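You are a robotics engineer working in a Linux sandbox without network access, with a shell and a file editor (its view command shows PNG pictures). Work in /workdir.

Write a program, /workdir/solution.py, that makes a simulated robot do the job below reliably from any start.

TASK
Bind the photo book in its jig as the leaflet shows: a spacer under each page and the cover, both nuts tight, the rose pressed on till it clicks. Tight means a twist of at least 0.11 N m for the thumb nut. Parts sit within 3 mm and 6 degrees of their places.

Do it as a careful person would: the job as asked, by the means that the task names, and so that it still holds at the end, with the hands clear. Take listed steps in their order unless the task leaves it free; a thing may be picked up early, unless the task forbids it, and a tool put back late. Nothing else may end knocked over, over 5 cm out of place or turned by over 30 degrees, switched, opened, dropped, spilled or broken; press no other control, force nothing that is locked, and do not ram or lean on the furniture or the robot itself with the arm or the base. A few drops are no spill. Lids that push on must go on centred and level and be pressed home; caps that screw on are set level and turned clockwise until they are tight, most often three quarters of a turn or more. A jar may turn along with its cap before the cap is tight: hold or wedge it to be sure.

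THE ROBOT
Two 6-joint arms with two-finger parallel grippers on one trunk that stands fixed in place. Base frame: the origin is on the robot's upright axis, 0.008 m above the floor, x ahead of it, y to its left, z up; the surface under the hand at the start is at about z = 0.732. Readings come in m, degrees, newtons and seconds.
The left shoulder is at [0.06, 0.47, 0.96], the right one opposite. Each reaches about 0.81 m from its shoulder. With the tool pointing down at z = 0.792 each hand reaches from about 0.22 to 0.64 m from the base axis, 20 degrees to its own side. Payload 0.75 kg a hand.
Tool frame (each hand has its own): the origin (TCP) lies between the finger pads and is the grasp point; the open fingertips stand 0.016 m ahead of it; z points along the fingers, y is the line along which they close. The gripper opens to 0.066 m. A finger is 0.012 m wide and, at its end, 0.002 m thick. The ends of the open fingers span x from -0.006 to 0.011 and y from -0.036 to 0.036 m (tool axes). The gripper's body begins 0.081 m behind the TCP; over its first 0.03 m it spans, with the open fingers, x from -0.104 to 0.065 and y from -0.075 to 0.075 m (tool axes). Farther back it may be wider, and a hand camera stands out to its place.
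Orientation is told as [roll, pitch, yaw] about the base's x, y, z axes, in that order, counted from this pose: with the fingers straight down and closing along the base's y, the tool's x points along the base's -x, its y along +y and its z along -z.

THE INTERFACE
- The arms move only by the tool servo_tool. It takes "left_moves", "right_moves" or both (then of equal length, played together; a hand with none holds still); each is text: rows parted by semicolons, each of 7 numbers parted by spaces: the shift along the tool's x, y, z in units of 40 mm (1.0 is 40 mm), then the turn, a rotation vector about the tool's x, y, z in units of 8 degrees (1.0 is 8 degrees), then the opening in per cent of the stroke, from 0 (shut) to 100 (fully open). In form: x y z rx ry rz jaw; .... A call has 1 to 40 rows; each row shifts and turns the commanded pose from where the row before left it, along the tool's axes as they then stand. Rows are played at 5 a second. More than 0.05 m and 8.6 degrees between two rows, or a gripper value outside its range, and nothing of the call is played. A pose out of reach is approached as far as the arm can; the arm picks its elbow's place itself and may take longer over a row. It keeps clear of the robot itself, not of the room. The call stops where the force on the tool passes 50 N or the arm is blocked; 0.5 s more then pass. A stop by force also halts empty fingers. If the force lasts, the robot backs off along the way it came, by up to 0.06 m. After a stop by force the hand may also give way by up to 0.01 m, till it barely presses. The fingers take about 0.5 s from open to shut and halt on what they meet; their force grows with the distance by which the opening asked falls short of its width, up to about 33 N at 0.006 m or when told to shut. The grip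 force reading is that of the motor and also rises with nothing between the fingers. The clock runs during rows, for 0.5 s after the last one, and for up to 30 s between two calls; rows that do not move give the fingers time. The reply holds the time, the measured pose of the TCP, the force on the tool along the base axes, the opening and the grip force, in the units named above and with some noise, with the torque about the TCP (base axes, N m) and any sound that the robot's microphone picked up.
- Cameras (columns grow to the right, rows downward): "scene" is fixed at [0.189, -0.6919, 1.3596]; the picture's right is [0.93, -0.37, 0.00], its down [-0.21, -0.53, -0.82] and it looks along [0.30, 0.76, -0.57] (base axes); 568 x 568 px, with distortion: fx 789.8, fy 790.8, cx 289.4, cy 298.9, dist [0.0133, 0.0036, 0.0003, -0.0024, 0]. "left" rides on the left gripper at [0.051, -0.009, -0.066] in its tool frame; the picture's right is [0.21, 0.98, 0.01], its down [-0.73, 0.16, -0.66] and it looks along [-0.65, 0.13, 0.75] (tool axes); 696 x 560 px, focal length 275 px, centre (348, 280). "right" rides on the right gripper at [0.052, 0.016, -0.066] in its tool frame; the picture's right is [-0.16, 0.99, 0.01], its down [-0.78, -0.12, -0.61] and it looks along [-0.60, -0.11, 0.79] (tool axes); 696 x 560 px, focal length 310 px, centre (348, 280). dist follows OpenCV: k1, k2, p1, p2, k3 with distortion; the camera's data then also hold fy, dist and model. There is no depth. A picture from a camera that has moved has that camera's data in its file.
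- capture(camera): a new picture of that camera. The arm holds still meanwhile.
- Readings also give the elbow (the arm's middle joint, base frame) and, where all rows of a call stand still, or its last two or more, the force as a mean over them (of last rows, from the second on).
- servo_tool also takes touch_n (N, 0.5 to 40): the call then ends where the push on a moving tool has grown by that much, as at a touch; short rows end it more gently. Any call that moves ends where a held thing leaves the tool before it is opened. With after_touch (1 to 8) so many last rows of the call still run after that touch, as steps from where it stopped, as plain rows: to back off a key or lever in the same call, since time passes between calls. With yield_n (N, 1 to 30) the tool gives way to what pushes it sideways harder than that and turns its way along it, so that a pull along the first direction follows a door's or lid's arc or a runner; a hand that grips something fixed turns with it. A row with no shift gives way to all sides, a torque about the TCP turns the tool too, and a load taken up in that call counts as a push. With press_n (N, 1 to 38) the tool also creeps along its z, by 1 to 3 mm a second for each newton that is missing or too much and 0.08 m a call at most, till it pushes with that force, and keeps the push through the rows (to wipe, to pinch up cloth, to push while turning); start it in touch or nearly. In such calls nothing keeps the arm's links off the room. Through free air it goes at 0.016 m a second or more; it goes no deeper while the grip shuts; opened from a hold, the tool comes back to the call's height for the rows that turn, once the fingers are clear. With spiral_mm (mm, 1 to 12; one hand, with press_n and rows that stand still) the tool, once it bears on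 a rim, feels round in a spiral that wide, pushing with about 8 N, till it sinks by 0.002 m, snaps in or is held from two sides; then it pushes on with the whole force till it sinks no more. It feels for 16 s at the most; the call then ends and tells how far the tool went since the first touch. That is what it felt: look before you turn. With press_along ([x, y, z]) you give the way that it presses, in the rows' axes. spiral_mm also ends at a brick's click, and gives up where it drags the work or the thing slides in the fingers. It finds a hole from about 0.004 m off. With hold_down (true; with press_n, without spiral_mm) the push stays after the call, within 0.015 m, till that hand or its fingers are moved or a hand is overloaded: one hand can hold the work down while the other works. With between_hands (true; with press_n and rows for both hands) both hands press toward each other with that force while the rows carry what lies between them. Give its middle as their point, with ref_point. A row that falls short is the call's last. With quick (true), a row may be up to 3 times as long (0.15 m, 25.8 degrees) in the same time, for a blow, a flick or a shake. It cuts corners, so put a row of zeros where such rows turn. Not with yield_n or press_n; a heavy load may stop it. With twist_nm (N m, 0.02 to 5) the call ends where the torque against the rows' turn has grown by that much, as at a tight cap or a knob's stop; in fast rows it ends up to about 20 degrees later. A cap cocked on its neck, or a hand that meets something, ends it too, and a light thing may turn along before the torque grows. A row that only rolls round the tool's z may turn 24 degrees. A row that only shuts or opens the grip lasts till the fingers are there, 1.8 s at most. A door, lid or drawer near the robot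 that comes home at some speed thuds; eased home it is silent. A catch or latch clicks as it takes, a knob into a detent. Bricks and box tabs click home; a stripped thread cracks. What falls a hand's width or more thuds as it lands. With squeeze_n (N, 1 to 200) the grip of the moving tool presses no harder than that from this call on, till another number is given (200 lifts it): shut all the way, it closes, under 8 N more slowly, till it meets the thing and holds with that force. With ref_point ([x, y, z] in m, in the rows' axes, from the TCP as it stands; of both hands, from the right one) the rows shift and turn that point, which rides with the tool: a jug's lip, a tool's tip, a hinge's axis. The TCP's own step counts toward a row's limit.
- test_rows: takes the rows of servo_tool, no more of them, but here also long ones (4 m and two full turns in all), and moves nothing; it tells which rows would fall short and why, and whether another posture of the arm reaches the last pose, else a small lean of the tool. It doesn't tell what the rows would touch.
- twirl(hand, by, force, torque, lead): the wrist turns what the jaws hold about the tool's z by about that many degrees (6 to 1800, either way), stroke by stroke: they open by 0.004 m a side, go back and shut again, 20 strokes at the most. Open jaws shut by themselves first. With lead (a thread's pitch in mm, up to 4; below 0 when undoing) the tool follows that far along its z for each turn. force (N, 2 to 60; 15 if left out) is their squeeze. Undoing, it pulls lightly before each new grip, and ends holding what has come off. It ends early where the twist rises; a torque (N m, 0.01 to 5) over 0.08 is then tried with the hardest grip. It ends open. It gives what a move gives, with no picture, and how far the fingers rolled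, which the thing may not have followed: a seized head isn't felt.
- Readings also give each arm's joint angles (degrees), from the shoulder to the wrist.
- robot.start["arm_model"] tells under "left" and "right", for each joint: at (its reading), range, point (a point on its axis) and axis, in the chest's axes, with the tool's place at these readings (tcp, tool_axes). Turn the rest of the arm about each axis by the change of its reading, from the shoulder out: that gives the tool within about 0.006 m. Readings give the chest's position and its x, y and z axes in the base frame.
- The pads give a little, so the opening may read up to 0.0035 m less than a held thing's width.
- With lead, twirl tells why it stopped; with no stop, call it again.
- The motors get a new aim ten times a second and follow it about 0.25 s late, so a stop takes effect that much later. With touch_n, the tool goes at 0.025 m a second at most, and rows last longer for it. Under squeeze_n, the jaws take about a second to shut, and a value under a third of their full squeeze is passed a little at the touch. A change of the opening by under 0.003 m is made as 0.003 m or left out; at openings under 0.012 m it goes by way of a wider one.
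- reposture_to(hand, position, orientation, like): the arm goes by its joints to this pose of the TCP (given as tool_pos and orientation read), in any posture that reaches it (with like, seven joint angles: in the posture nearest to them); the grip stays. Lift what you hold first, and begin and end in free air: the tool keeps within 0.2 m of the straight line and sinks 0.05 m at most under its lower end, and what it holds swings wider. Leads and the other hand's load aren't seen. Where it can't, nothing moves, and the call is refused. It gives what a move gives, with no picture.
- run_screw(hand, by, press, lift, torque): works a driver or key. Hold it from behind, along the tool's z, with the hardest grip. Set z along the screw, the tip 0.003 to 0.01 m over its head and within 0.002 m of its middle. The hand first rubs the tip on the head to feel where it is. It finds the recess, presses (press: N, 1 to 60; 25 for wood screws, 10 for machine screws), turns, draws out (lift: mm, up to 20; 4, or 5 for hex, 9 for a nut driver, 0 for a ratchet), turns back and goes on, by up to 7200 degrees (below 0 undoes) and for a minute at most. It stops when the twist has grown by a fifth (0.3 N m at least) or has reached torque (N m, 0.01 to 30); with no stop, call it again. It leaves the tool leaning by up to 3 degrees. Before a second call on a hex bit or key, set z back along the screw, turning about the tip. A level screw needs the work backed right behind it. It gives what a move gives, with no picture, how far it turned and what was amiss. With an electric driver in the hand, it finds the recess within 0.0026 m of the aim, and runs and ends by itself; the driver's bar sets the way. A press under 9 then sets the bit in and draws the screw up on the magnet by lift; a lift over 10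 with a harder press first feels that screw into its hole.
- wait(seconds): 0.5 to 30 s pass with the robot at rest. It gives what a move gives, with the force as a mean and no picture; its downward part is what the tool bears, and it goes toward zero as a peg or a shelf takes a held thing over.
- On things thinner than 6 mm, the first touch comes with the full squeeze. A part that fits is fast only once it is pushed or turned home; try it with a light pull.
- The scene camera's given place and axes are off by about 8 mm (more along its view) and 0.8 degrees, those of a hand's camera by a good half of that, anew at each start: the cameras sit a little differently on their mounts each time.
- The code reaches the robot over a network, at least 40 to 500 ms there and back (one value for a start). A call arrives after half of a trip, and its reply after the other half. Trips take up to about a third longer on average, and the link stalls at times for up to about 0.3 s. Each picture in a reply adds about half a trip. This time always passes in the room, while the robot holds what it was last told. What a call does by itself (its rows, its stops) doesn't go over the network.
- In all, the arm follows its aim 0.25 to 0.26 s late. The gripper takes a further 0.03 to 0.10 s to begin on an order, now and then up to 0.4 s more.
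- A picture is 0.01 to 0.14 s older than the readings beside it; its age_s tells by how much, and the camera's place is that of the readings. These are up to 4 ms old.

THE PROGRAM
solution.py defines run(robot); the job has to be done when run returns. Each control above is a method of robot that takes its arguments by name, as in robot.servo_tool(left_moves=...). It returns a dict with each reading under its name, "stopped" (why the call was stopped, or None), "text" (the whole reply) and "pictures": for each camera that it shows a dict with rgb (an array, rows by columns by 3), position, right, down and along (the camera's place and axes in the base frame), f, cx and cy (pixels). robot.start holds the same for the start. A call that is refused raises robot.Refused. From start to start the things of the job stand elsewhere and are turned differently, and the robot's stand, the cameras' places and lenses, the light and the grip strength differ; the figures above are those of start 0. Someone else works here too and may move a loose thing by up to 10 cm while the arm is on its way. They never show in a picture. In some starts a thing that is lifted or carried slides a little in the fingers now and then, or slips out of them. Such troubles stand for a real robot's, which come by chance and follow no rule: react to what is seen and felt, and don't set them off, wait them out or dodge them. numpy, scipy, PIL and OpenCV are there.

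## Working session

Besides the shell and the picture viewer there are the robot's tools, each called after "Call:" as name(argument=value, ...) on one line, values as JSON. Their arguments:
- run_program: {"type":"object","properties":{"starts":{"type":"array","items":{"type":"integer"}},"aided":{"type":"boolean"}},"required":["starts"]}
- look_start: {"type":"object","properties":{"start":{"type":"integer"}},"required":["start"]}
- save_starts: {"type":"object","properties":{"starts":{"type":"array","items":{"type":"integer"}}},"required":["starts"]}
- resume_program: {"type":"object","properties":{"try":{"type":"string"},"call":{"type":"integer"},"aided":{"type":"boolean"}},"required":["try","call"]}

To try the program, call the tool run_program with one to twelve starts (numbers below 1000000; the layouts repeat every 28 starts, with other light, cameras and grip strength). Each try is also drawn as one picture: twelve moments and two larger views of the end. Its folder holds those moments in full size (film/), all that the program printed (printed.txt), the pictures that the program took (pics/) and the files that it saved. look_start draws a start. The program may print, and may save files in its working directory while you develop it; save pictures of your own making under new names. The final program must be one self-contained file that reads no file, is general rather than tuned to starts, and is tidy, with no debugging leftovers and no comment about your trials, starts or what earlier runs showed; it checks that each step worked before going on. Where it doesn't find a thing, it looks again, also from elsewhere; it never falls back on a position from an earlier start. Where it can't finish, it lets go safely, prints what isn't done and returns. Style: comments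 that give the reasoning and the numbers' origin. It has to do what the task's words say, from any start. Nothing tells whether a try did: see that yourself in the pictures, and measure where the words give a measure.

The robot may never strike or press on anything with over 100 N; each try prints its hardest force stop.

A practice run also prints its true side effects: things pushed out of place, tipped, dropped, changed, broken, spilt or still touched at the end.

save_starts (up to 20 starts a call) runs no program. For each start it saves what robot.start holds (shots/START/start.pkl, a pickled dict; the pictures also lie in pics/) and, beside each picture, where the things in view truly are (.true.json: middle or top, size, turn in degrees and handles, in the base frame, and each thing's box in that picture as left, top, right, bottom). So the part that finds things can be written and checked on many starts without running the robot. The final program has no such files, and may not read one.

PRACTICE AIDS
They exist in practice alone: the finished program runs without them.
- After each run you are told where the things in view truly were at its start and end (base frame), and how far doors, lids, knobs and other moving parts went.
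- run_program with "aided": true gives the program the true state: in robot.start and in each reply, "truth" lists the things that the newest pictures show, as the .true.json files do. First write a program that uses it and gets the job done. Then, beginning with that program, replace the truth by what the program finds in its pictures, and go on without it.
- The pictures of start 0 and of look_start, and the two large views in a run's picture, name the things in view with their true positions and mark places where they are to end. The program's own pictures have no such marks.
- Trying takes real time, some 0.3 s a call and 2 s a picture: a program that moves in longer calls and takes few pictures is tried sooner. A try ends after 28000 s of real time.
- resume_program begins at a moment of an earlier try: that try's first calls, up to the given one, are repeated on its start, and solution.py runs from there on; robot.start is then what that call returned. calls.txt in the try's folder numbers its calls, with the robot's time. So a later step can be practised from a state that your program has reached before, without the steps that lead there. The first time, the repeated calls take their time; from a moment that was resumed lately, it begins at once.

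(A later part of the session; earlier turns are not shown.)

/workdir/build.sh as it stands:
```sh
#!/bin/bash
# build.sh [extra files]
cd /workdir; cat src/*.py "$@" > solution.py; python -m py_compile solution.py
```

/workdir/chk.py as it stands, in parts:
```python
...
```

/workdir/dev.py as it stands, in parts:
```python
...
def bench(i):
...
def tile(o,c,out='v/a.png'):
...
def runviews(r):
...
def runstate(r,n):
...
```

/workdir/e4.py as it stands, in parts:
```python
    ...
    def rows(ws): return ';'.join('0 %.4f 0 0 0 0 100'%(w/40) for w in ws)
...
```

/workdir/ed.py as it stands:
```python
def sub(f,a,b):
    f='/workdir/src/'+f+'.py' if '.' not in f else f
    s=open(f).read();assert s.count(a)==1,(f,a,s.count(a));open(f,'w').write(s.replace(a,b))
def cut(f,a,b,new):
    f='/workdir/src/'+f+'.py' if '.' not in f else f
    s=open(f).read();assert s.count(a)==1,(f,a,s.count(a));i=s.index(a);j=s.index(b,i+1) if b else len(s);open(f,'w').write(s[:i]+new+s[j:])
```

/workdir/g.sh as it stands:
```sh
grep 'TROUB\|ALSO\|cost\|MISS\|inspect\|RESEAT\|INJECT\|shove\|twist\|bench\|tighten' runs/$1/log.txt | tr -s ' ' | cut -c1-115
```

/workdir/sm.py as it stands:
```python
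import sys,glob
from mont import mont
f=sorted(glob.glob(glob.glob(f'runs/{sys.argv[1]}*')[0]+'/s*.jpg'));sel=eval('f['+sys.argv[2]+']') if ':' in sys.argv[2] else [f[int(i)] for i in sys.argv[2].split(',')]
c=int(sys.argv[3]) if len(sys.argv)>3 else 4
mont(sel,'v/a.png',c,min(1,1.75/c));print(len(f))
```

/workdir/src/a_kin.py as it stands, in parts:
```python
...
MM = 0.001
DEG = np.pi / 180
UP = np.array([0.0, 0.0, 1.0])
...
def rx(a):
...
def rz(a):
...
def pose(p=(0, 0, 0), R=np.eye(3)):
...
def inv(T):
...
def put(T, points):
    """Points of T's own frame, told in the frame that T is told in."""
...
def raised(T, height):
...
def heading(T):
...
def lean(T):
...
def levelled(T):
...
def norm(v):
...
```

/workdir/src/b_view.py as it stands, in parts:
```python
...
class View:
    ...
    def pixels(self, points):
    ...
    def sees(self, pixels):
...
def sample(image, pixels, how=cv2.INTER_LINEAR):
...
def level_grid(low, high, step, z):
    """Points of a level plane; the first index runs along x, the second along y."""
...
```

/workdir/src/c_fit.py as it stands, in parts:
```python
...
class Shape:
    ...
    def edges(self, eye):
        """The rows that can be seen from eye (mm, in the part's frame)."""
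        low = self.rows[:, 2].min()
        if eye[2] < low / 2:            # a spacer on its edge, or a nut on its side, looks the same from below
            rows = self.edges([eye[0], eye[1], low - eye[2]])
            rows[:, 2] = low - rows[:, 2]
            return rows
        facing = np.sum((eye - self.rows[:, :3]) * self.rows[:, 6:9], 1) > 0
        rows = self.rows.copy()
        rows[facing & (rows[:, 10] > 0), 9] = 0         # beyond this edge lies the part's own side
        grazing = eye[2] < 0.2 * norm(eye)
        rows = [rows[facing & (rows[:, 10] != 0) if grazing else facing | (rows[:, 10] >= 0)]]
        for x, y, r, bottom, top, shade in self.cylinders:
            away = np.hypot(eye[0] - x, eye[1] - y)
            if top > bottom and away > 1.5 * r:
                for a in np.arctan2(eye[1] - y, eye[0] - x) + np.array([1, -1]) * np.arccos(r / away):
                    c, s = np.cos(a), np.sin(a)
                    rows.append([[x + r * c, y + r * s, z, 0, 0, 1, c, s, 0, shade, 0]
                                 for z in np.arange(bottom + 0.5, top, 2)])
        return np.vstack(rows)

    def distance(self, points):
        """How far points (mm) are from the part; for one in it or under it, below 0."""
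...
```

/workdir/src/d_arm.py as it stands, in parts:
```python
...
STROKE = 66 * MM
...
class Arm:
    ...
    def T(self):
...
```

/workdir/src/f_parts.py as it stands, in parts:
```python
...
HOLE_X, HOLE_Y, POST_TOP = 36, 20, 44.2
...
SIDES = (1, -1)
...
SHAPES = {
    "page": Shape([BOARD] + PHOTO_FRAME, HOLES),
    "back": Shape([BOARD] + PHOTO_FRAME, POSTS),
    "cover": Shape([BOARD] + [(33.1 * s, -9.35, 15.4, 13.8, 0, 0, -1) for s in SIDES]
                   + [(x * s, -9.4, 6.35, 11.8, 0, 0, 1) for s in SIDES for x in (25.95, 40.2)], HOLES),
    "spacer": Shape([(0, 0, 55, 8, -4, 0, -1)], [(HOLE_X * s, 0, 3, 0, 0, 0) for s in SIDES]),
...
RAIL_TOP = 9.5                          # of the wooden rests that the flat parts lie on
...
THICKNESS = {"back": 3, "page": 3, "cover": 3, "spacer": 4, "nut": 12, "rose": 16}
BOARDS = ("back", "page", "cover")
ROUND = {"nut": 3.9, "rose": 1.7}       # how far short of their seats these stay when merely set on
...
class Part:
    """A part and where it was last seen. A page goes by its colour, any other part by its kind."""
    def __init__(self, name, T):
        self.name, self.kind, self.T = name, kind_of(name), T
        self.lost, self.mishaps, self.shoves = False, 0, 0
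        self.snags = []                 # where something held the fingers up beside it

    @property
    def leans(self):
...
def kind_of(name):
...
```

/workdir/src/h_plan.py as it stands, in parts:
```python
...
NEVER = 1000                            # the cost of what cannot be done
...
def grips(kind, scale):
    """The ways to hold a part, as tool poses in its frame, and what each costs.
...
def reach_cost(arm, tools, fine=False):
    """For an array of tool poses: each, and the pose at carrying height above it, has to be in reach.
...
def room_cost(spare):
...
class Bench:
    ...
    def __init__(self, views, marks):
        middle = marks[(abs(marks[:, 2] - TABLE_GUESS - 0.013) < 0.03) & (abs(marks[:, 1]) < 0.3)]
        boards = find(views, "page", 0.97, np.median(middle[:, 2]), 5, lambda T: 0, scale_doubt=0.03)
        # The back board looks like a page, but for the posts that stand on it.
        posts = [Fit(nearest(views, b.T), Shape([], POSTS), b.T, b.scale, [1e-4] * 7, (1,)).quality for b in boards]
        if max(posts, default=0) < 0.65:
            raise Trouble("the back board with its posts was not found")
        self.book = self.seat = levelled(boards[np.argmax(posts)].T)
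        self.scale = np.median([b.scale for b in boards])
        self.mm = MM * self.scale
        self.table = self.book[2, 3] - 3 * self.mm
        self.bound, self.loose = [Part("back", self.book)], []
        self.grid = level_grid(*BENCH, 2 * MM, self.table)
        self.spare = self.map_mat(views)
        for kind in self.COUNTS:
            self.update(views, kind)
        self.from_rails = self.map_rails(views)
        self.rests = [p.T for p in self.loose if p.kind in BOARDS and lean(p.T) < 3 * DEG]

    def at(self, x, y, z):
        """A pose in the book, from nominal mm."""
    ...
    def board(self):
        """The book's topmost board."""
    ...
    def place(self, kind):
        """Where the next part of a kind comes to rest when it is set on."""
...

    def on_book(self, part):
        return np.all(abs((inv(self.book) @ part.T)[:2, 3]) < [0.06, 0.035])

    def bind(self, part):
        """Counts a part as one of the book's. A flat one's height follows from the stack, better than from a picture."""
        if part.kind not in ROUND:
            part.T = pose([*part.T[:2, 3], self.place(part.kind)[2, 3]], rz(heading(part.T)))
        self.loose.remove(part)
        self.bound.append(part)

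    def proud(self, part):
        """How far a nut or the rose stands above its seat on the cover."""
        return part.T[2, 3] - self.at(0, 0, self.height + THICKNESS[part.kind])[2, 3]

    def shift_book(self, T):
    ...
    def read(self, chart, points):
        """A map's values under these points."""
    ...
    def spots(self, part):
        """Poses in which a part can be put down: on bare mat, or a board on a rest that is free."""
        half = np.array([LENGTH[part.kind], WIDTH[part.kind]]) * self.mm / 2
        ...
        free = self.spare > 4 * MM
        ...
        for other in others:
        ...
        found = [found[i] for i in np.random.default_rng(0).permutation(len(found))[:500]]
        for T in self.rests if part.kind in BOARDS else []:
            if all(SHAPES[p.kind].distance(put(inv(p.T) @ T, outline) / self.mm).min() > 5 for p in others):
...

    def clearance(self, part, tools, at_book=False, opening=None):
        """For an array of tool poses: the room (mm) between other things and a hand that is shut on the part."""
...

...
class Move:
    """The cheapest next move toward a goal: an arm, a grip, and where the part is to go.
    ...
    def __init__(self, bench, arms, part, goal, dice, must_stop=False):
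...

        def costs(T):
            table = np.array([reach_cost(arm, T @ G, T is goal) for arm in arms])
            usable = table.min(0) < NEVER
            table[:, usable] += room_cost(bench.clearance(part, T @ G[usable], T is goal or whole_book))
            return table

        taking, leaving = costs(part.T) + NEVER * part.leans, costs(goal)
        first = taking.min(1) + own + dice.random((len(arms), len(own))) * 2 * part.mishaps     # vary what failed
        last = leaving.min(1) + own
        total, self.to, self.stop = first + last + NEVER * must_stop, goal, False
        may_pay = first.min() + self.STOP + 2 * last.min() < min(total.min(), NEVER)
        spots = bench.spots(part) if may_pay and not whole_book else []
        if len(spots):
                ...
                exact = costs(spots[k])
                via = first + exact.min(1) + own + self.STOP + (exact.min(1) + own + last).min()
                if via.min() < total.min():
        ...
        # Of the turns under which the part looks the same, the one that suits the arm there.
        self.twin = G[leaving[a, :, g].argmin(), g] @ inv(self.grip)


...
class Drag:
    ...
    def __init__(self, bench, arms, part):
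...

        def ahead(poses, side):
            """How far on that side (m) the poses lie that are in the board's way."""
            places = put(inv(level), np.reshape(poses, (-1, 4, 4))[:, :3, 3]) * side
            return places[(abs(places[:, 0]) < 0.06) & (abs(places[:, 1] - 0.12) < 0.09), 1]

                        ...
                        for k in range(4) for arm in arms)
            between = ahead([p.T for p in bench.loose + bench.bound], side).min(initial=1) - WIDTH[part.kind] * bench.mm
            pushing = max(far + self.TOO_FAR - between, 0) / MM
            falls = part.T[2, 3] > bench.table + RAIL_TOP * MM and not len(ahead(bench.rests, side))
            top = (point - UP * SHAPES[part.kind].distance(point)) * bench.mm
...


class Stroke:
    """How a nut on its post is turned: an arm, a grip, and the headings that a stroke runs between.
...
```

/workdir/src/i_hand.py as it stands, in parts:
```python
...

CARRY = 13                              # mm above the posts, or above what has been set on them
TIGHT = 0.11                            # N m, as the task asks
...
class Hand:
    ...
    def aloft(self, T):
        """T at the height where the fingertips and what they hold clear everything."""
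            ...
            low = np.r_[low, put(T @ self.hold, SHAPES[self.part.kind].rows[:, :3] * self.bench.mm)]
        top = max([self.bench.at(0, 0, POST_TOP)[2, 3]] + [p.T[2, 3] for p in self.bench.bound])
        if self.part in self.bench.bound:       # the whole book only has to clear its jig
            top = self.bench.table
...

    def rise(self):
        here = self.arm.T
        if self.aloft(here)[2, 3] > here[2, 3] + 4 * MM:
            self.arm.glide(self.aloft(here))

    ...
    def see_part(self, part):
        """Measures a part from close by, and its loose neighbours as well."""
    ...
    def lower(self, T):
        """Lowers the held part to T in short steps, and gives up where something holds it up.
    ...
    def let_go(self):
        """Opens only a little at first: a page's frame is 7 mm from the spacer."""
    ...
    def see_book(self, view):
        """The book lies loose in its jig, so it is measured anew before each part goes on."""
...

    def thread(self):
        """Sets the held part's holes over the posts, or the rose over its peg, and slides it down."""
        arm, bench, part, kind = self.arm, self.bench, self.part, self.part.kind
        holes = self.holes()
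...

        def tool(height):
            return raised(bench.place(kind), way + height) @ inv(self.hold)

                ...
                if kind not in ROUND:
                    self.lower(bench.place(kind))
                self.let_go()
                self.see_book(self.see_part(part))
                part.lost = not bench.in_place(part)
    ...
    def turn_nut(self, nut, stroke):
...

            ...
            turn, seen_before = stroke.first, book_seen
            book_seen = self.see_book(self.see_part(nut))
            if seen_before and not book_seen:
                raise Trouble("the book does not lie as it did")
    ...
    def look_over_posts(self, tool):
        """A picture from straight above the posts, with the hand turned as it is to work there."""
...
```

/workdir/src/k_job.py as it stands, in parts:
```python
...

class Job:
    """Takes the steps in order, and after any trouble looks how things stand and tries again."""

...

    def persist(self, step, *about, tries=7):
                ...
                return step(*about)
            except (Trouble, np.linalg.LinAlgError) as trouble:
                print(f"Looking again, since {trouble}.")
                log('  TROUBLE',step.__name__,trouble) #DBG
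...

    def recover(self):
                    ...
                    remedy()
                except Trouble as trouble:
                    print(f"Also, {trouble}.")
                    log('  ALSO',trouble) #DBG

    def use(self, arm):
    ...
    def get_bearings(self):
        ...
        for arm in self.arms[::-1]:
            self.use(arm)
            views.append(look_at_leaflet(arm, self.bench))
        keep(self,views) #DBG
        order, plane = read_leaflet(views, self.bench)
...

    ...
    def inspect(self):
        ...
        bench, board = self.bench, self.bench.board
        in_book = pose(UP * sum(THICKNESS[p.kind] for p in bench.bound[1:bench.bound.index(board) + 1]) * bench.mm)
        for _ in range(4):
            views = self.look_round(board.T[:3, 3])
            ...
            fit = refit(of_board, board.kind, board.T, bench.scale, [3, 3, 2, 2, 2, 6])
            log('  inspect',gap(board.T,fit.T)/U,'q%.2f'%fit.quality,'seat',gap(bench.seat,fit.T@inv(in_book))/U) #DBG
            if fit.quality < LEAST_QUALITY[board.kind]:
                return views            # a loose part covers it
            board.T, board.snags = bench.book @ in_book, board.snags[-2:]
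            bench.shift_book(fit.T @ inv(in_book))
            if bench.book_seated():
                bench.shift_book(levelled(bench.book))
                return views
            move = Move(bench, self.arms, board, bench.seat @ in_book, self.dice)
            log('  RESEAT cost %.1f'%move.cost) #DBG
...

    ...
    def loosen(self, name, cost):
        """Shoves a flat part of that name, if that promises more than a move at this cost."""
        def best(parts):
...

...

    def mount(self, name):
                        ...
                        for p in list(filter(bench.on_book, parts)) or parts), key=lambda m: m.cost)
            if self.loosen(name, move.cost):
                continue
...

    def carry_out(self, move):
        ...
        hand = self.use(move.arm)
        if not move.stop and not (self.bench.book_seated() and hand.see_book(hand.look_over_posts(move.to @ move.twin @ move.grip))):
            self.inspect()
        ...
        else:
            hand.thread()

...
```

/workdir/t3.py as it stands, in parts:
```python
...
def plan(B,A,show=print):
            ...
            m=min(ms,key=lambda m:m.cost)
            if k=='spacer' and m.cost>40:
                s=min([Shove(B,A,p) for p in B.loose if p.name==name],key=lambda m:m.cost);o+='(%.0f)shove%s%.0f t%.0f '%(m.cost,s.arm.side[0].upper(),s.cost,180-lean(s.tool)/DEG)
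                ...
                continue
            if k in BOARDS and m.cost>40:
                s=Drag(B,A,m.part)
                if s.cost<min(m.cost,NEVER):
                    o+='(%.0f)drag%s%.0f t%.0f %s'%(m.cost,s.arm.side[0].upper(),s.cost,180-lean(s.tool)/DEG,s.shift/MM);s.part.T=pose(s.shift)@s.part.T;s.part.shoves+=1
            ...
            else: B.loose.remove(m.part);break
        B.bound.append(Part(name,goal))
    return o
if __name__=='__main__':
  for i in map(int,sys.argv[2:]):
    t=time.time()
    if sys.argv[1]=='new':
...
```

```bash
cd /workdir && cp -r src src_bak34 && cat > t.py <<'E'
from ed import *
sub('c_fit',"grazing = eye[2] < 0.2 * norm(eye)\n","grazing = eye[2] < 0.2 * norm(eye) and rows[facing, 10].any()      # then a flat print shows nothing\n")
# parts on the book count for the carrying height
sub('i_hand',"""        top = max([self.bench.at(0, 0, POST_TOP)[2, 3]] + [p.T[2, 3] for p in self.bench.bound])
""","""        standing = [p for p in self.bench.bound + self.bench.loose if p is not self.part and self.bench.on_book(p)]
        top = max([self.bench.at(0, 0, POST_TOP)[2, 3]] + [p.T[2, 3] for p in standing])
""")
sub('i_hand',"CARRY = 13                              # mm above","CARRY = 14                              # mm above")
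sub('i_hand',"if self.aloft(here)[2, 3] > here[2, 3] + 4 * MM:","if self.aloft(here)[2, 3] > here[2, 3] + 3 * MM:")
sub('i_hand','''    def thread(self):
        """Sets the held part's holes over the posts, or the rose over its peg, and slides it down."""
''','''    def see_on_book(self, part):
        """Measures a part and the book under it from one picture. Tells whether the book was made out."""
        view = self.see_part(part)
        measured, seen = part.T, self.see_book(view)
        part.T = measured               # it does not shift again with the book
        return seen

    def thread(self, slant):
        """Sets the held part's holes over the posts, or the rose over its peg, and slides it down."""
''')
sub('i_hand',"return raised(bench.place(kind), way + height) @ inv(self.hold)","return raised(bench.place(kind) @ slant, way + height) @ inv(self.hold)")
sub('i_hand',"""                    self.lower(bench.place(kind))
                self.let_go()
                self.see_book(self.see_part(part))""","""                    self.lower(bench.place(kind) @ slant)
                self.let_go()
                self.see_on_book(part)""")
sub('i_hand',"book_seen = self.see_book(self.see_part(nut))","book_seen = self.see_on_book(nut)")
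sub('i_hand',"        self.see_book(self.see_part(nut))\n","        self.see_on_book(nut)\n")
sub('f_parts',"""        self.snags = []                 # where something held the fingers up beside it
""","""        self.snags = []                 # where something held the fingers up beside it
        self.seat = np.eye(4)           # once it is bound: where it belongs, in the book's frame
""")
sub('h_plan',"""        if part.kind not in ROUND:
            part.T = pose([*part.T[:2, 3], self.place(part.kind)[2, 3]], rz(heading(part.T)))
        self.loose.remove(part)""","""        part.seat = raised(inv(self.book) @ self.place(part.kind), -ROUND.get(part.kind, 0) * self.mm)
        if part.kind not in ROUND:
            part.T = pose([*part.T[:2, 3], self.place(part.kind)[2, 3]], rz(heading(part.T)))
        self.loose.remove(part)""")
sub('h_plan',"return part.T[2, 3] - self.at(0, 0, self.height + THICKNESS[part.kind])[2, 3]","return (part.T - self.book @ part.seat)[2, 3]")
sub('k_job',"""        in_book = pose(UP * sum(THICKNESS[p.kind] for p in bench.bound[1:bench.bound.index(board) + 1]) * bench.mm)
""","")
sub('k_job',"fit.T@inv(in_book))/U) #DBG","fit.T@inv(board.seat))/U) #DBG")
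sub('k_job',"""            board.T, board.snags = bench.book @ in_book, board.snags[-2:]
            bench.shift_book(fit.T @ inv(in_book))
""","""            # What was last seen of its parts may be from before or after the book moved.
            for part in bench.bound[bench.bound.index(board):]:
                part.T = raised(bench.book @ part.seat, np.clip(bench.proud(part), 0, 5 * MM) * (part.kind in ROUND))
            board.snags = board.snags[-2:]
            bench.shift_book(fit.T @ inv(board.seat))
""")
sub('k_job',"bench.seat @ in_book, self.dice)","bench.seat @ board.seat, self.dice)")
sub('k_job',"""        self.use(arm)
        arm.jaw = STROKE
        views = []""","""        self.use(arm).rise()
        arm.jaw = STROKE
        views = []""")
sub('k_job',"hand.look_over_posts(move.to @ move.twin @ move.grip)","hand.look_over_posts(move.tool)")
sub('k_job',"            hand.thread()","            hand.thread(move.slant)")
sub('k_job',"if self.loosen(name, move.cost):","if self.loosen(name, move.cost - move.least):")
sub('k_job','''"""Shoves a flat part of that name, if that promises more than a move at this cost."""''','''"""Shoves a flat part of that name, if that promises more than taking it as it lies, at this cost."""''')
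sub('k_job',"""            except (Trouble, np.linalg.LinAlgError) as trouble:
""","""            except MISHAPS as trouble:
""")
sub('k_job',"""                except Trouble as trouble:
                    print(f"Also""","""                except MISHAPS as trouble:
                    print(f"Also""")
sub('k_job',"""        except Trouble as trouble:
            print(f"Not parked""","""        except MISHAPS as trouble:
            print(f"Not parked""")
sub('k_job',"""class Job:""","""# A fit to a picture that does not show what was expected may also end in a numerical error.
MISHAPS = (Trouble, ValueError, IndexError, ArithmeticError, cv2.error)


class Job:""")
sub('h_plan',"""        def costs(T):
            table = np.array([reach_cost(arm, T @ G, T is goal) for arm in arms])
            usable = table.min(0) < NEVER
            table[:, usable] += room_cost(bench.clearance(part, T @ G[usable], T is goal or whole_book))
            return table

        taking, leaving = costs(part.T) + NEVER * part.leans, costs(goal)
""","""        def costs(T, at_goal=False):
            table = np.array([reach_cost(arm, T @ G, at_goal) for arm in arms])
            usable = table.min(0) < NEVER
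            table[:, usable] += room_cost(bench.clearance(part, T @ G[usable], at_goal or whole_book))
            return table

        # A spacer's holes let it slant by 12 degrees on the posts. 7 toward the robot gain 2 cm of reach.
        rolls, mouths = (0, 4, 7) if part.kind == "spacer" else (0,), pose(-UP * THICKNESS[part.kind] * bench.mm)
        slants = [mouths @ pose(R=rx(np.sign(goal[0, 1]) * roll * DEG)) @ inv(mouths) for roll in rolls]
        by_slant = np.array([costs(goal @ slant, True) + roll for slant, roll in zip(slants, rolls)])
        taking, leaving = costs(part.T) + NEVER * part.leans, by_slant.min(0)
""")
sub('h_plan',"""        total, self.to, self.stop = first + last + NEVER * must_stop, goal, False
""","""        self.least = last.min()         # the cost that remains however well the part lies
        total, self.to, self.stop = first + last + NEVER * must_stop, goal, False
""")
sub('h_plan',"""        self.twin = G[leaving[a, :, g].argmin(), g] @ inv(self.grip)
""","""        turn = leaving[a, :, g].argmin()
        self.twin, self.slant = G[turn, g] @ inv(self.grip), slants[by_slant[:, a, turn, g].argmin()]
        self.tool = goal @ self.slant @ G[turn, g]
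""")
E
python t.py && ./build.sh h.py && python chk.py; cat > t.py <<'E'
from t3 import *
for r in ('034_start25','034_start26','034_start23','034_start44','034_start27'):
    B,A=runstate(r,0);t=time.time()
    print(r,plan(B,A),'%.0fs'%(time.time()-t))
E
python t.py
```

```text
undefined set()
unused {'restore', 'extra', 'truth', 'run'} {'angle'}
attrs? {'start', 'knnMatch', 'capture', 'malloc_trim', 'exists', 'trainIdx', 'csr_matrix', 'compute', 'queryIdx', 'path', 'LOCK_EX', 'servo_tool', 'toarray', 'equations', 'CDLL', 'flock', 'pt', 'detect', 'register', 'Refused', '__dict__'}
034_start25  sR13 pL28>R7 sR11 bR4 sR11 yL16>R4 s(1010)shoveR24 t0 R11 gR9 sR9 cL15>R3 nR6 nR13 rR6 8s
034_start26  sL15 pL24 sL12 bL5 sL12 yL4 sL10 g(1000)dragR24 t0 [-1.88 -0.68  0.  ](1000)dragR48 t0 [-1.88 -0.68  0.  ](1000)dragR72 t0 [-1.88 -0.68  0.  ](1000)dragR96 t0 [-1.88 -0.68  0.  ](1000)dragR120 t0 [-1.88 -0.68  0.  ] sR24>L11 cR24>L12 nR17 nL22 rR15 24s
034_start23  sR0 pL39>R20 sR0 bR18 sR0 yR0 sR0 gR0 sR0 cR0 nR0 nR4 rR0 4s
034_start44  sL1 pR22>R10 sL2 bL0 sL3 yR8 sL5 gL1 sR13>L0 cL0 nR12 nL17 rR6 9s
034_start27  sR1 pR0 sR1 bL0 sL2 yL0 sL33>R0 gL0 sL1 cR0 nR2 nR8 rR2 13s
```

```bash
cd /workdir && for r in 18 27 44; do echo == $r; ./g.sh 034_start$r | grep -B3 -A1 'TROUB\|ALSO' | cut -c1-100; done
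```

```text
== 18
 51 MISSED [-0.05 -0.27]
 59 MISSED [-0.61 -0.65]
 63 MISSED [-0.27 -0.5 ]
 65 TROUBLE mount the part did not go on
 66 pink left cost 0.6 [507.53 204.85 764.15] tilt 25 u -26 t 518.3
== 27
 0 bench [501.91 -5.38 746.35] -91.2 scale 0.952 13
 0 spacer right cost 0.8 [317.11 -78.87 756.75] tilt 25 u -25 t 122.9
 7 TROUBLE mount the part is no longer where it was
 11 inspect [ 0.41 0.48 0.02 0.06 -0.56 -0.08] q0.75 seat [ 0.19 0.28 0.49 0.06 -0.56 -0.15]
--
117 tighten right tilt 20 span 100 t 848.6
160 twist 0.170 proud -1.27
160 nut right cost 8.0 [ 567.86 -105.87 754.92] tilt 30 u -7 t 1215.9
169 TROUBLE mount the part is no longer where it was
173 inspect [-0.28 -0.13 -0.51 0.02 0.33 0.23] q0.86 seat [-1.06 -0.2 -0.27 0.02 0.33 -0.04]
== 44
 0 bench [523.53 22.79 742.74] -84.0 scale 0.987 13
 0 nut left cost 29.1 STOP [587.88 4.3 751.62] tilt 40 u -6 t 121.5
 1 TROUBLE clear_ground the part is no longer where it was
 5 spacer left cost 0.9 [364.13 107.26 751.98] tilt 25 u 26 t 156.3
--
178 MISSED [0.47 0.9 ]
185 MISSED [3.41 3.26]
189 MISSED [0.45 0.4 ]
191 TROUBLE mount the part did not go on
192 cover left cost 0.4 [437.09 223. 750.82] tilt 20 u -24 t 1238.2
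--
221 tighten right tilt 30 span 70 t 1380.7
280 twist 0.170 proud -0.36
280 nut left cost 17.6 [611.45 46.8 751.62] tilt 30 u -5 t 1402.9
283 TROUBLE mount the left arm stopped short: stopped in row 6 (left hand): the force on the tool pa
283 nut left cost 22.9 [609.48 38.08 751.62] tilt 40 u -4 t 1866.9
289 MISSED [0.36]
299 inspect [-0.2 0.37 -1.37 -1.19 0.11 0.45] q0.95 seat [-0.93 0.62 0.01 -1.19 0.11 0.51]
299 tighten left tilt 20 span 100 t 1942.9
301 TROUBLE tighten the left arm stopped short: stopped in row 6 (left hand): the force on the tool 
305 inspect [ 0.89 7.93 -0.04 -1.43 0.17 0.73] q0.90 seat [-1.04 0.26 -0.03 -1.43 0.17 0.53]
```

```bash
cd /workdir && head -16 runs/034_start26/log.txt | tr -s ' '; cat top.py; ls runs/034_start26 | head -30 | tr '\n' ' '
```

```text
 0 TROUBLE get_bearings a pose is out of the right arm's reach
 0 bench [579.21 34.16 736.14] -84.2 scale 0.973 13
 0 green [ 509.61 -151.96 745.82] 110 1
 0 yellow [403.25 199.32 746.75] -66 0
 0 blue [493. 218.17 746.47] -68 0
 0 pink [583.4 237.97 746.08] -79 0
 0 cover [ 415.63 -195.23 746.02] 109 0
 0 spacer [432.41 41.82 746.82] -1 1
 0 spacer [403.95 26.4 747.02] -1 0
 0 spacer [407.43 95. 746.72] 0 0
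 0 spacer [409.74 -42.48 746.45] 163 0
 0 spacer [419. -85.68 746.36] 1 0
 0 nut [678.09 157.69 744.89] 0 0
 0 nut [630.02 -50.46 744.89] 0 0
 0 rose [ 618.54 -234.63 748.78] 0 0
 0 leaflet (0, 1, 2, 3) 0.116 0.041 0.19
from dev import *
def top(i,res=.8*MM):
    ch,V,X=cal(i);B=bench(i)
    g=level_grid([.12,-.36],[.72,.36],res,B.table+.01);S=[]
    for v in V:
        px=v.pixels(g);im=sample(v.rgb,px).astype(np.float32);im[~v.sees(px)]=np.nan;S.append(im)
    import warnings;warnings.simplefilter('ignore')
    im=np.nan_to_num(np.nanmedian(S,0)).astype(np.uint8)[::-1,::-1,::-1].copy()
    cv2.putText(im,str(i),(5,25),0,.9,(0,0,255),2);return im
if __name__=='__main__': tile([top(int(i),1.3*MM) for i in sys.argv[1:]],3)
at00.pkl calls.txt film film.png log.txt pics printed.txt s000.jpg s000.pkl s001.jpg s001.pkl s002.jpg s002.pkl s003.jpg s003.pkl s004.jpg s004.pkl s005.jpg s005.pkl s006.jpg s006.pkl s007.jpg s007.pkl s008.jpg s008.pkl s009.jpg s009.pkl s010.jpg s010.pkl s011.jpg 
```

```bash
cd /workdir && cat > top.py <<'E'
from dev import *
def top(r,res=.8*MM):
    V=runviews(r);B,A=runstate(r,0)
    g=level_grid([.12,-.36],[.74,.36],res,B.table+.01);S=[]
    for v in V:
        px=v.pixels(g);im=sample(v.rgb,px).astype(np.float32);im[~v.sees(px)]=np.nan;S.append(im)
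    import warnings;warnings.simplefilter('ignore')
    im=np.nan_to_num(np.nanmedian(S,0)).astype(np.uint8)[::-1,::-1,::-1].copy()
    cv2.putText(im,r,(5,25),0,.9,(0,0,255),2);return im
if __name__=='__main__': tile([top(i,1.0*MM) for i in sys.argv[1:]],min(2,len(sys.argv)-1))
E
python top.py 034_start26 034_start25
```

```text
(no output)
```

View /workdir/v/a.png

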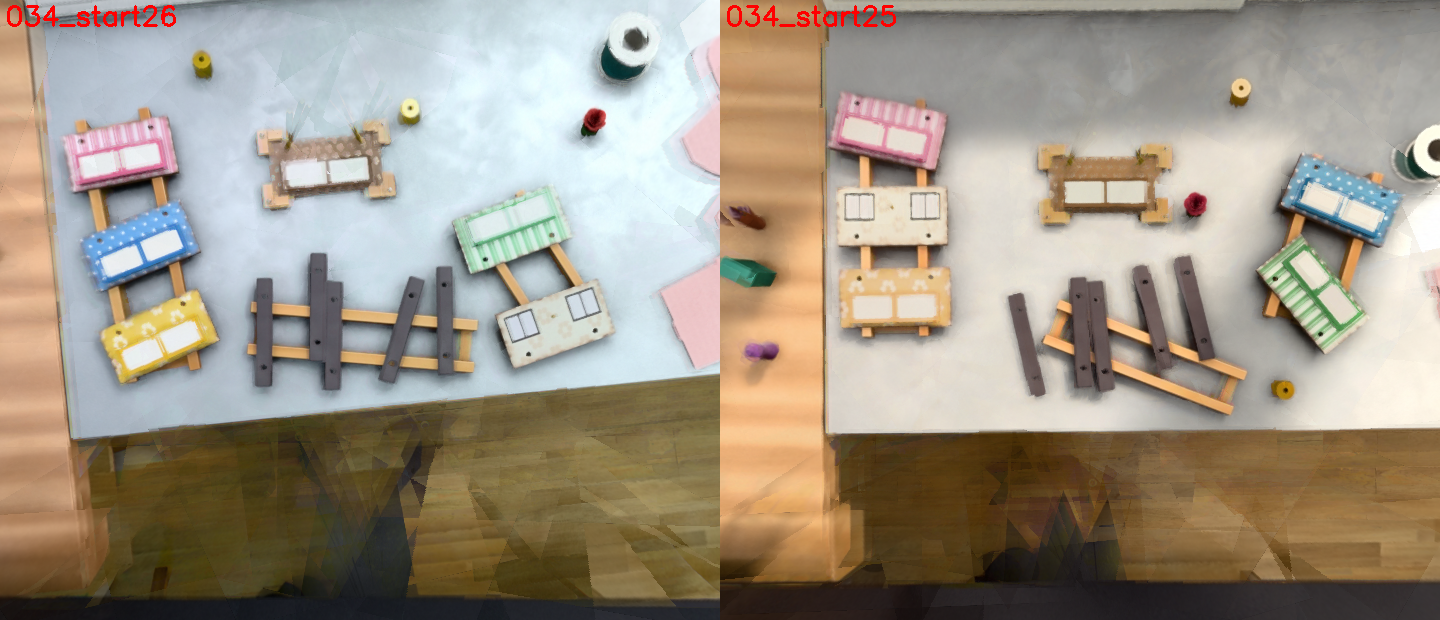

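```bash
cd /workdir && cat > t.py <<'E'
from t3 import *
B,A=runstate('034_start26',0)
names=['spacer','pink','spacer','blue','spacer','yellow','spacer']
for n in names:
    goal=B.place(kind_of(n));p=[p for p in B.loose if p.name==n][0];B.loose.remove(p);B.bound.append(Part(n,goal))
part=[p for p in B.loose if p.name=='green'][0];goal=B.place('page');arms=A;bench=B
G,own=grips('page',B.scale)
def costs(T, at_goal=False):
    table = np.array([reach_cost(arm, T @ G, at_goal) for arm in arms])
    usable = table.min(0) < NEVER
    table[:, usable] += room_cost(bench.clearance(part, T @ G[usable], at_goal))
    return table
first=costs(part.T).min(1)+own;last=costs(goal,True).min(1)+own
print(first.min(1),(first<NEVER).sum(1),last.min(1),(last<NEVER).sum(1))
spots=B.spots(part);print(len(spots))
there = np.stack([reach_cost(arm, spots[:, None, None] @ G[::1 + len(G) // 12]).min(1) for arm in arms], 1) + own
one=(first+there).min((1,2))+(there+last).min((1,2))
for k in np.argsort(one)[:14]:
    e=costs(spots[k]).min(1)+own
    print(k,spots[k][:3,3]/MM,'%.0f'%(heading(spots[k])/DEG),'%.0f'%one[k],'exact %.0f %.0f'%((first+e).min(),(e+last).min()))
m=Move(B,A,part,goal,np.random.default_rng(0));print(m.cost,m.to[:3,3])
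E
python t.py
```

```text
[   0. 1000.] [257   0] [1000.      2.06] [ 0 34]
508
500 [ 509.61 -151.96  745.82] 110 1000 exact 0 1000
496 [ 620.   -170.    736.14] 0 1000 exact 0 1000
493 [ 510.   -280.    736.14] 45 1000 exact 0 1000
450 [ 530.   -260.    736.14] 45 1000 exact 0 1000
474 [ 630.   -180.    736.14] 0 1000 exact 0 1000
407 [ 530.   -290.    736.14] 0 1000 exact 0 1000
285 [ 510.   -270.    736.14] 15 1000 exact 0 1000
435 [ 620.   -170.    736.14] 15 1000 exact 0 1000
219 [ 510.   -280.    736.14] -105 1000 exact 0 1000
207 [ 530.   -280.    736.14] -30 1000 exact 0 1000
248 [ 520.   -280.    736.14] -15 1000 exact 0 1000
373 [ 530.   -280.    736.14] 45 1000 exact 0 1000
302 [ 530.   -290.    736.14] 30 1000 exact 0 1000
205 [ 520.   -300.    736.14] 30 1000 exact 0 1000
1000.00048828125 [0.58 0.03 0.76]
```

```bash
cd /workdir && cat > lay.py <<'E'
from t3 import *
LAY={}
for f in sorted(glob.glob('/workdir/runs/03[1-9]_start*/at00.pkl')+glob.glob('/workdir/runs/04*_start*/at00.pkl')):
    r=f.split('/')[-2];LAY[int(r.split('start')[1])%28]=r
def layout(i):
    B,A=runstate(LAY[i],0)
    for p in B.loose+B.bound: p.seat=np.eye(4);p.mishaps=0;p.snags=[]
    return B,A
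if __name__=='__main__':
  for i in sorted(LAY):
    B,A=layout(i);L=A[0].leaflet
    far=[max(min(norm((p.T[:3,3]-a.chain.shoulder)[:2]) for a in A) for p in B.loose if p.kind in K)/MM for K in (ROUND,BOARDS)]
    print(i,LAY[i][:3],(B.book[:3,3]/MM).round(),'%.0f'%(heading(B.book)/DEG),'wall yaw %.0f x %.0f'%(np.arctan2(-L[1],-L[0])/DEG,(L[2]*B.table+L[3])/-L[0]/MM),'post %.0f'%(max(min(norm((B.at(s*36,20,0)[:3,3]-a.chain.shoulder)[:2]) for a in A) for s in SIDES)/MM),'far',np.round(far),len(B.loose))
E
python lay.py
```

```text
0 033 [480. -39. 735.] -86 wall yaw 4 x 667 post 639 far [689. 546.] 13
1 033 [484.  31. 747.] -84 wall yaw 6 x 687 post 647 far [673. 539.] 13
2 034 [494.  43. 751.] -89 wall yaw 1 x 683 post 648 far [690. 554.] 13
3 032 [454.  13. 735.] -92 wall yaw -2 x 652 post 608 far [576. 588.] 13
4 033 [438. -28. 735.] -88 wall yaw 2 x 645 post 609 far [607. 554.] 13
5 032 [462.  23. 744.] -86 wall yaw 4 x 663 post 625 far [651. 503.] 13
6 032 [502.   1. 750.] -91 wall yaw -1 x 690 post 634 far [690. 612.] 13
8 033 [536.   2. 737.] -88 wall yaw 2 x 734 post 662 far [667. 565.] 13
9 032 [479. -45. 746.] -84 wall yaw 6 x 664 post 635 far [626. 548.] 13
10 033 [ 518. -115.  730.] -95 wall yaw -5 x 727 post 618 far [643. 638.] 13
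11 032 [ 509. -154.  743.] -95 wall yaw -5 x 710 post 586 far [657. 665.] 13
12 033 [511.  48. 750.] -89 wall yaw 1 x 711 post 656 far [674. 577.] 13
13 033 [414. -42. 742.] -86 wall yaw 4 x 600 post 594 far [646. 450.] 12
14 031 [451.   4. 738.] -95 wall yaw -5 x 650 post 599 far [667. 510.] 13
15 033 [ 460. -107.  734.] -95 wall yaw -5 x 669 post 579 far [664. 566.] 13
16 034 [524.  23. 743.] -84 wall yaw 6 x 716 post 669 far [695. 543.] 13
17 032 [441.  72. 739.] -86 wall yaw 4 x 635 post 588 far [609. 525.] 13
18 034 [499.  14. 753.] -97 wall yaw -7 x 697 post 636 far [691. 596.] 13
19 034 [476.  10. 740.] -91 wall yaw -1 x 675 post 623 far [700. 559.] 13
20 034 [457. -32. 746.] -94 wall yaw -4 x 648 post 629 far [647. 589.] 13
21 034 [412. -58. 747.] -97 wall yaw -7 x 609 post 582 far [567. 563.] 13
22 034 [470.  50. 747.] -83 wall yaw 7 x 666 post 625 far [672. 624.] 13
23 034 [ 555. -148.  733.] -95 wall yaw -5 x 768 post 629 far [643. 652.] 13
25 034 [559. -26. 749.] -90 wall yaw 0 x 747 post 693 far [666. 614.] 13
26 034 [579.  34. 736.] -84 wall yaw 6 x 772 post 717 far [708. 573.] 13
27 034 [502.  -5. 746.] -91 wall yaw -1 x 691 post 639 far [625. 505.] 13
```

```bash
cd /workdir && cat > t.py <<'E'
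from ed import *
sub('h_plan',"self.rests = [p.T for p in self.loose if p.kind in BOARDS and lean(p.T) < 3 * DEG]",
"""self.rests = [Part(p.name, levelled(p.T)) for p in self.loose if p.kind not in ROUND and self.on_rails(p)]""")
sub('h_plan','''    def on_book(self, part):''','''    def on_rails(self, part):
        return part.T[2, 3] > self.table + RAIL_TOP * MM and lean(part.T) < 3 * DEG

    def on_book(self, part):''')
sub('h_plan','''"""Poses in which a part can be put down: on bare mat, or a board on a rest that is free."""''',
'''"""Poses in which a part can be put down, and what each costs.

        That is on bare mat, or for a board on the rails where another part lay. It is surest
        there if it lies just as a board did.
        """''')
cut('h_plan',"        for T in self.rests if part.kind in BOARDS else []:","    def clearance(",'''        costs = [0] * len(found)
        for rest, turn in product(self.rests if part.kind in BOARDS else [], (0, 180, -22, 22, 158, 202)):
            T = rest.T @ pose(UP * (THICKNESS[part.kind] - THICKNESS[rest.kind]) * self.mm, rz(turn * DEG))
            if all(SHAPES[p.kind].distance(put(inv(p.T) @ T, outline) / self.mm * [1, 1, 0]).min() > 7 for p in others + self.bound):
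                found.append(T)
                costs.append(6 * (turn % 180 > 0) + 6 * (rest.kind == "spacer"))
        return np.reshape(found, (-1, 4, 4)), np.array(costs)

''')
sub('h_plan',"spots = bench.spots(part) if may_pay and not whole_book else []","spots, tolls = bench.spots(part) if may_pay and not whole_book else ([], [])")
sub('h_plan',"""for arm in arms], 1) + own
""","""for arm in arms], 1)
            there += own + tolls[:, None, None] / 2
""")
sub('h_plan',"own + self.STOP + (exact.min(1)","own + self.STOP + tolls[k] + (exact.min(1)")
sub('h_plan',"falls = part.T[2, 3] > bench.table + RAIL_TOP * MM and not len(ahead(bench.rests, side))","falls = part.T[2, 3] > bench.table + RAIL_TOP * MM and not len(ahead([p for p in bench.rests if p.kind in BOARDS], side))")
sub('h_plan','''        def ahead(poses, side):
            """How far on that side (m) the poses lie that are in the board's way."""
            places = put(inv(level), np.reshape(poses, (-1, 4, 4))[:, :3, 3]) * side''','''        def ahead(parts, side):
            """How far on that side (m) those of the parts lie that are in the board's way."""
            places = put(inv(level), np.reshape([p.T[:3, 3] for p in parts], (-1, 3))) * side''')
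sub('h_plan',"ahead([p.T for p in bench.loose + bench.bound], side)","ahead(bench.loose + bench.bound, side)")
E
python t.py; grep -n 'def clearance' -B8 src/h_plan.py | head -20
python - <<'E'
s=open('/workdir/lay.py').read()
s=s.replace("    return B,A\n","    B.rests=[Part(p.name, levelled(p.T)) for p in B.loose if p.kind not in ROUND and B.on_rails(p)]\n    return B,A\n")
open('/workdir/lay.py','w').write(s)
s=open('/workdir/t3.py').read()
s=s.replace("k=='spacer' and m.cost>40","k=='spacer' and m.cost-m.least>40").replace("k in BOARDS and m.cost>40","k in BOARDS and m.cost-m.least>40").replace("s.cost<min(m.cost,NEVER)","s.cost<min(m.cost-m.least,NEVER)")
s=s.replace("        B.bound.append(Part(name,goal))\n","""        B.bound.append(Part(name,goal))
        if name=='nut':
            try: s=Stroke(B,A,B.bound[-1]);o+='/%.0f'%((s.first-s.last)/DEG)
            except Trouble: o+='/NOSTROKE'
""")
open('/workdir/t3.py','w').write(s)
E
cat > mc.py <<'E'
from lay import *
import re
def shifted(i,seed):
    d=np.random.default_rng(seed);B,A=layout(i)
    for _ in range(100):
        goal=pose([d.normal(.49,.045),d.normal(-.02,.06),B.book[2,3]+d.uniform(-.004,.004)],rz(d.uniform(-97,-83)*DEG))
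        S=goal@inv(B.book)
        if max(min(norm((put(S,p.T[:3,3])-a.chain.shoulder)[:2]) for a in A) for p in B.loose+B.bound)<.71 and .4<goal[0,3]<.59: break
    else: S=np.eye(4)
    for a in A:
        a.chain.reading=(lambda f:lambda T,*k:f(S@T,*k))(a.chain.reading)
        a.leaflet=a.leaflet@inv(S);a.from_walls=(lambda f:lambda T:f(S@T))(a.from_walls)
    P=[p for p in B.loose if p.kind in BOARDS];Ts=[p.T for p in P]
    for p,k in zip(P,d.permutation(len(P))): p.T=Ts[k]@pose(R=rz(np.pi*(d.random()<.3)))
    return B,A,(S@B.book)[:2,3]/MM
if __name__=='__main__':
  ks=sorted(LAY)
  for seed in range(int(sys.argv[1]),int(sys.argv[2])):
    i=ks[seed%len(ks)];B,A,at=shifted(i,seed);o=plan(B,A)
    worst=max(int(x) for x in re.findall(r'(?<![eg])[LR](\d+)',o.replace(' gL',' GL').replace(' gR',' GR')))
    print('BAD' if worst>=1000 or 'NOSTROKE' in o else 'HARD' if worst>60 or 'drag' in o else 'ok',seed,i,at.round(),o,flush=True)
E
cat > t.py <<'E'
from lay import *
print(plan(*layout(26)))
E
python t.py; (OMP_NUM_THREADS=1 timeout 540 python mc.py 0 52 > o1 2>&1 & OMP_NUM_THREADS=1 timeout 540 python mc.py 52 104 > o2 2>&1; wait); cat o1 o2 | cut -d' ' -f1 | sort | uniq -c; cat o1 o2 | grep -v '^ok' | cut -c1-260
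```

```text
244-        costs = [0] * len(found)
245-        for rest, turn in product(self.rests if part.kind in BOARDS else [], (0, 180, -22, 22, 158, 202)):
246-            T = rest.T @ pose(UP * (THICKNESS[part.kind] - THICKNESS[rest.kind]) * self.mm, rz(turn * DEG))
247-            if all(SHAPES[p.kind].distance(put(inv(p.T) @ T, outline) / self.mm * [1, 1, 0]).min() > 7 for p in others + self.bound):
248-                found.append(T)
249-                costs.append(6 * (turn % 180 > 0) + 6 * (rest.kind == "spacer"))
250-        return np.reshape(found, (-1, 4, 4)), np.array(costs)
251-
252:    def clearance(self, part, tools, at_book=False, opening=None):
 sL15 pL24 sL12 bL5 sL12 yL4 sL10 gR22>L4 sR29>L16 cR21>L3 nR17/30 nL22/75 rR15
     17 
      2 AttributeError:
      2 Traceback
      6 ok
Traceback (most recent call last):
  File "/workdir/mc.py", line 19, in <module>
    i=ks[seed%len(ks)];B,A,at=shifted(i,seed);o=plan(B,A)
                                                ~~~~^^^^^
  File "/workdir/t3.py", line 20, in plan
    s=Drag(B,A,m.part)
  File "/workdir/src/h_plan.py", line 400, in __init__
    self.cost += 2 * Move.STOP * (1 + part.shoves)
                                      ^^^^^^^^^^^
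AttributeError: 'Part' object has no attribute 'shoves'
Traceback (most recent call last):
  File "/workdir/mc.py", line 19, in <module>
    i=ks[seed%len(ks)];B,A,at=shifted(i,seed);o=plan(B,A)
                                                ~~~~^^^^^
  File "/workdir/t3.py", line 15, in plan
    s=min([Shove(B,A,p) for p in B.loose if p.name==name],key=lambda m:m.cost);o+='(%.0f)shove%s%.0f t%.0f '%(m.cost,s.arm.side[0].upper(),s.cost,180-lean(s.tool)/DEG)
           ~~~~~^^^^^^^
  File "/workdir/src/h_plan.py", line 364, in __init__
    self.cost += 2 * Move.STOP * (1 + part.shoves)
                                      ^^^^^^^^^^^
AttributeError: 'Part' object has no attribute 'shoves'
```

```bash
cd /workdir && sed -i 's/p.mishaps=0;/p.mishaps=p.shoves=0;/' lay.py; (OMP_NUM_THREADS=1 nohup python mc.py 0 104 > o1 2>&1 &) ; awk '/SAVED at01/,/SAVED at02/' runs/034_start18/log.txt | grep -v 'home\| in \[\|bow' | tr -s ' ' | cut -c1-120 | head -64
```

```text
 8 SAVED at01 call 91 t 233.9
 8 pink left cost 0.1 [507.6 205.02 764.04] tilt 20 u -25 t 149.6
 8 book [ 0.86 2.74 -0.22 0. -0. 0.37] q0.83
 8 posts [-0.07 0.04 0.03] q0.90 1.58
 9 see pink [-0.23 -0.27 0.39 -0.06 0.06 -0.07] z11.28 q0.87
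 10 see pink [ 0.17 0.33 -0.23 0.01 0.16 -0.01] z11.05 q0.91
 11 shut op 56.3 gf 32.9 F [5.0, -2.6, 4.1] M [0.13, 0.3, -0.15]
 11 hold [-0. -0.07 0.37 0.08 -0.05 0.16] q0.92 op56.3
 12 hold [ 0. -0.01 0.01 -0.06 -0.12 0.01] q0.93 op56.3
 13 book [0. 0. 0. 0. 0. 0.] q0.00
 14 hold [-0.01 0. 0.01 0.01 0.05 -0.02] q0.94 op56.3
 15 book [0. 0. 0. 0. 0. 0.] q0.00
 16 MISSED [-0.39 -0.73]
 16 hold [ 0. -0.02 -0. 0.04 -0.02 -0.01] q0.92 op56.3
 17 book [0. 0. 0. 0. 0. 0.] q0.00
 18 hold [-0.01 0. -0.04 -0.01 0.06 0.02] q0.96 op56.3
 19 book [-0.9 -0.17 0.17 0. -0.01 -0.48] q0.57
 20 hold [ 0.01 -0.01 0.01 -0.01 -0.03 -0.02] q0.93 op56.3
 21 book [0. 0. 0. 0. 0. 0.] q0.00
 22 hold [-0. -0. -0.03 0.13 -0.1 -0. ] q0.93 op56.3
 23 book [0. 0. 0. 0. 0. 0.] q0.00
 24 MISSED [-0.21 -0.41]
 24 hold [ 0. -0.01 0.01 0.08 0.05 -0.01] q0.93 op56.3
 25 book [0. 0. 0. 0. 0. 0.] q0.00
 26 hold [-0. -0. -0.05 0.1 -0.02 -0.01] q0.94 op56.3
 27 book [0. 0. 0. 0. 0. 0.] q0.00
 28 MISSED [-0.11 -0.27]
 28 hold [ 0. 0.02 0.01 -0.01 -0.04 0.02] q0.93 op56.3
 29 book [0. 0. 0. 0. 0. 0.] q0.00
 30 hold [ 0. -0. -0.02 0.02 0.08 0.01] q0.96 op56.3
 31 book [-0.8 -0.03 0.09 0. -0. -0.49] q0.60
 31 posts [-0.58 0.02 -0.29] q0.40 1.12
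 31 hold [-0. 0. -0.01 -0.03 -0.07 -0. ] q0.93 op56.3
 32 book [0. 0. 0. 0. 0. 0.] q0.00
 33 hold [-0. -0.01 -0.04 0.14 -0.01 -0. ] q0.94 op56.3
 34 book [0. 0. 0. 0. 0. 0.] q0.00
 35 MISSED [-0.45 -0.53]
 35 hold [-0. -0. 0.01 0.03 -0.03 -0. ] q0.93 op56.3
 36 book [0. 0. 0. 0. 0. 0.] q0.00
 37 hold [-0. -0.01 -0.04 0.16 -0.05 -0. ] q0.94 op56.3
 38 book [0. 0. 0. 0. 0. 0.] q0.00
 39 MISSED [-0.47 -0.42]
 39 hold [ 0.01 0. -0.02 0.02 0.05 0.01] q0.93 op56.3
 40 book [0. 0. 0. 0. 0. 0.] q0.00
 41 hold [-0.01 0.01 -0.01 -0.03 0.06 0.01] q0.96 op56.3
 42 book [ 0.28 -0.28 0.24 0. 0. -0.32] q0.58
 43 hold [ 0.01 -0.02 -0. 0.04 -0.07 -0.03] q0.93 op56.3
 44 book [0. 0. 0. 0. 0. 0.] q0.00
 45 hold [-0.01 0.01 0.04 -0.1 -0.04 -0. ] q0.93 op56.3
 46 book [0. 0. 0. 0. 0. 0.] q0.00
 47 MISSED [ 0.12 -0.43]
 47 hold [ 0.01 0.01 0.03 -0.04 0.04 0. ] q0.92 op56.3
 48 book [0. 0. 0. 0. 0. 0.] q0.00
 49 hold [-0.01 -0.01 -0.06 0.11 0. -0.01] q0.93 op56.3
 50 book [0. 0. 0. 0. 0. 0.] q0.00
 51 MISSED [-0.05 -0.27]
 51 hold [ 0. 0.02 0.01 -0.01 -0.01 0.02] q0.92 op56.3
 52 book [0. 0. 0. 0. 0. 0.] q0.00
 53 hold [-0.01 -0.01 -0.03 0.03 0.13 -0.01] q0.95 op56.3
 54 book [ 0.47 -0.17 0.17 0.01 -0. -0.44] q0.58
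 55 hold [ 0. -0. 0.01 -0.01 -0.14 -0. ] q0.94 op56.3
 56 book [0. 0. 0. 0. 0. 0.] q0.00
 57 hold [ 0.01 -0. -0.01 0.05 -0.02 -0.01] q0.94 op56.3
 58 book [0. 0. 0. 0. 0. 0.] q0.00
```

```bash
cd /workdir && python sm.py 034_start18 8,12,18,19,53,66 3; awk '/SAVED at01/,/SAVED at02/' runs/034_start18/log.txt | grep -v ' in \[\|bow' | tr -s ' ' | cut -c1-120 | tail -22; grep -c MISSED runs/034_start*/log.txt | tr '\n' ' '
```

```text
311
 65 lower [-2.29 -2.43 1.07 -0.17 -0.43 0.18]
 65 lower [-0.65 0.13 1.07 -0.28 -0.49 0.21]
 65 lower [-0.65 0.13 0.97 -0.28 -0.49 0.21]
 65 see pink [ 0.44 -0.28 -1.07 0.26 0.25 0.15] z10.91 q0.86
 66 pink left cost 0.6 [507.53 204.85 764.15] tilt 25 u -26 t 518.3
 66 book [ 0.46 -2.8 0.5 0. 0. -0.3 ] q0.90
 66 posts [-0.05 -0.1 -0.11] q0.91 1.57
 67 see pink [-0.26 -0.14 0.29 0.18 0.11 0.01] z10.69 q0.86
 68 see pink [ 0.08 0.26 -0.01 -0.06 0.1 0.01] z10.69 q0.88
 69 home 1 [-1. -0.56 0.13 -0.34 -0.47 -0.24]
 69 home 3 [-0.51 -0.41 0.14 -0.04 0.09 -0.13]
 69 shut op 56.3 gf 32.8 F [9.8, -3.2, 0.9] M [0.08, -0.07, -0.02]
 69 hold [-0.02 -0.26 0.07 -0.02 0.1 0.13] q0.89 op56.3
 70 hold [-0.01 0.01 -0.03 -0.07 -0.15 0.01] q0.86 op56.3
 71 book [0. 0. 0. 0. 0. 0.] q0.00
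 72 nohome [ 0.02 0.16 0.54 -0.11 -0.21 0.43]
 72 hold [ 0.01 -0.02 0.08 -0.08 -0.17 0.02] q0.88 op56.3
 73 book [0. 0. 0. 0. 0. 0.] q0.00
 74 lower [ 0.67 0.23 0.51 0.15 -0.19 0.63]
 74 see pink [-0.91 1.01 -1.38 0.24 -0.11 -0.27] z6.55 q0.86
 75 book [0. 0. 0. 0. 0. 0.] q0.00
 76 SAVED at02 call 313 t 582.9
runs/034_start18/log.txt:15 runs/034_start19/log.txt:4 runs/034_start20/log.txt:1 runs/034_start21/log.txt:1 runs/034_start22/log.txt:1 runs/034_start23/log.txt:0 runs/034_start24/log.txt:0 runs/034_start25/log.txt:0 runs/034_start26/log.txt:0 runs/034_start27/log.txt:1 runs/034_start30/log.txt:3 runs/034_start44/log.txt:20 
```

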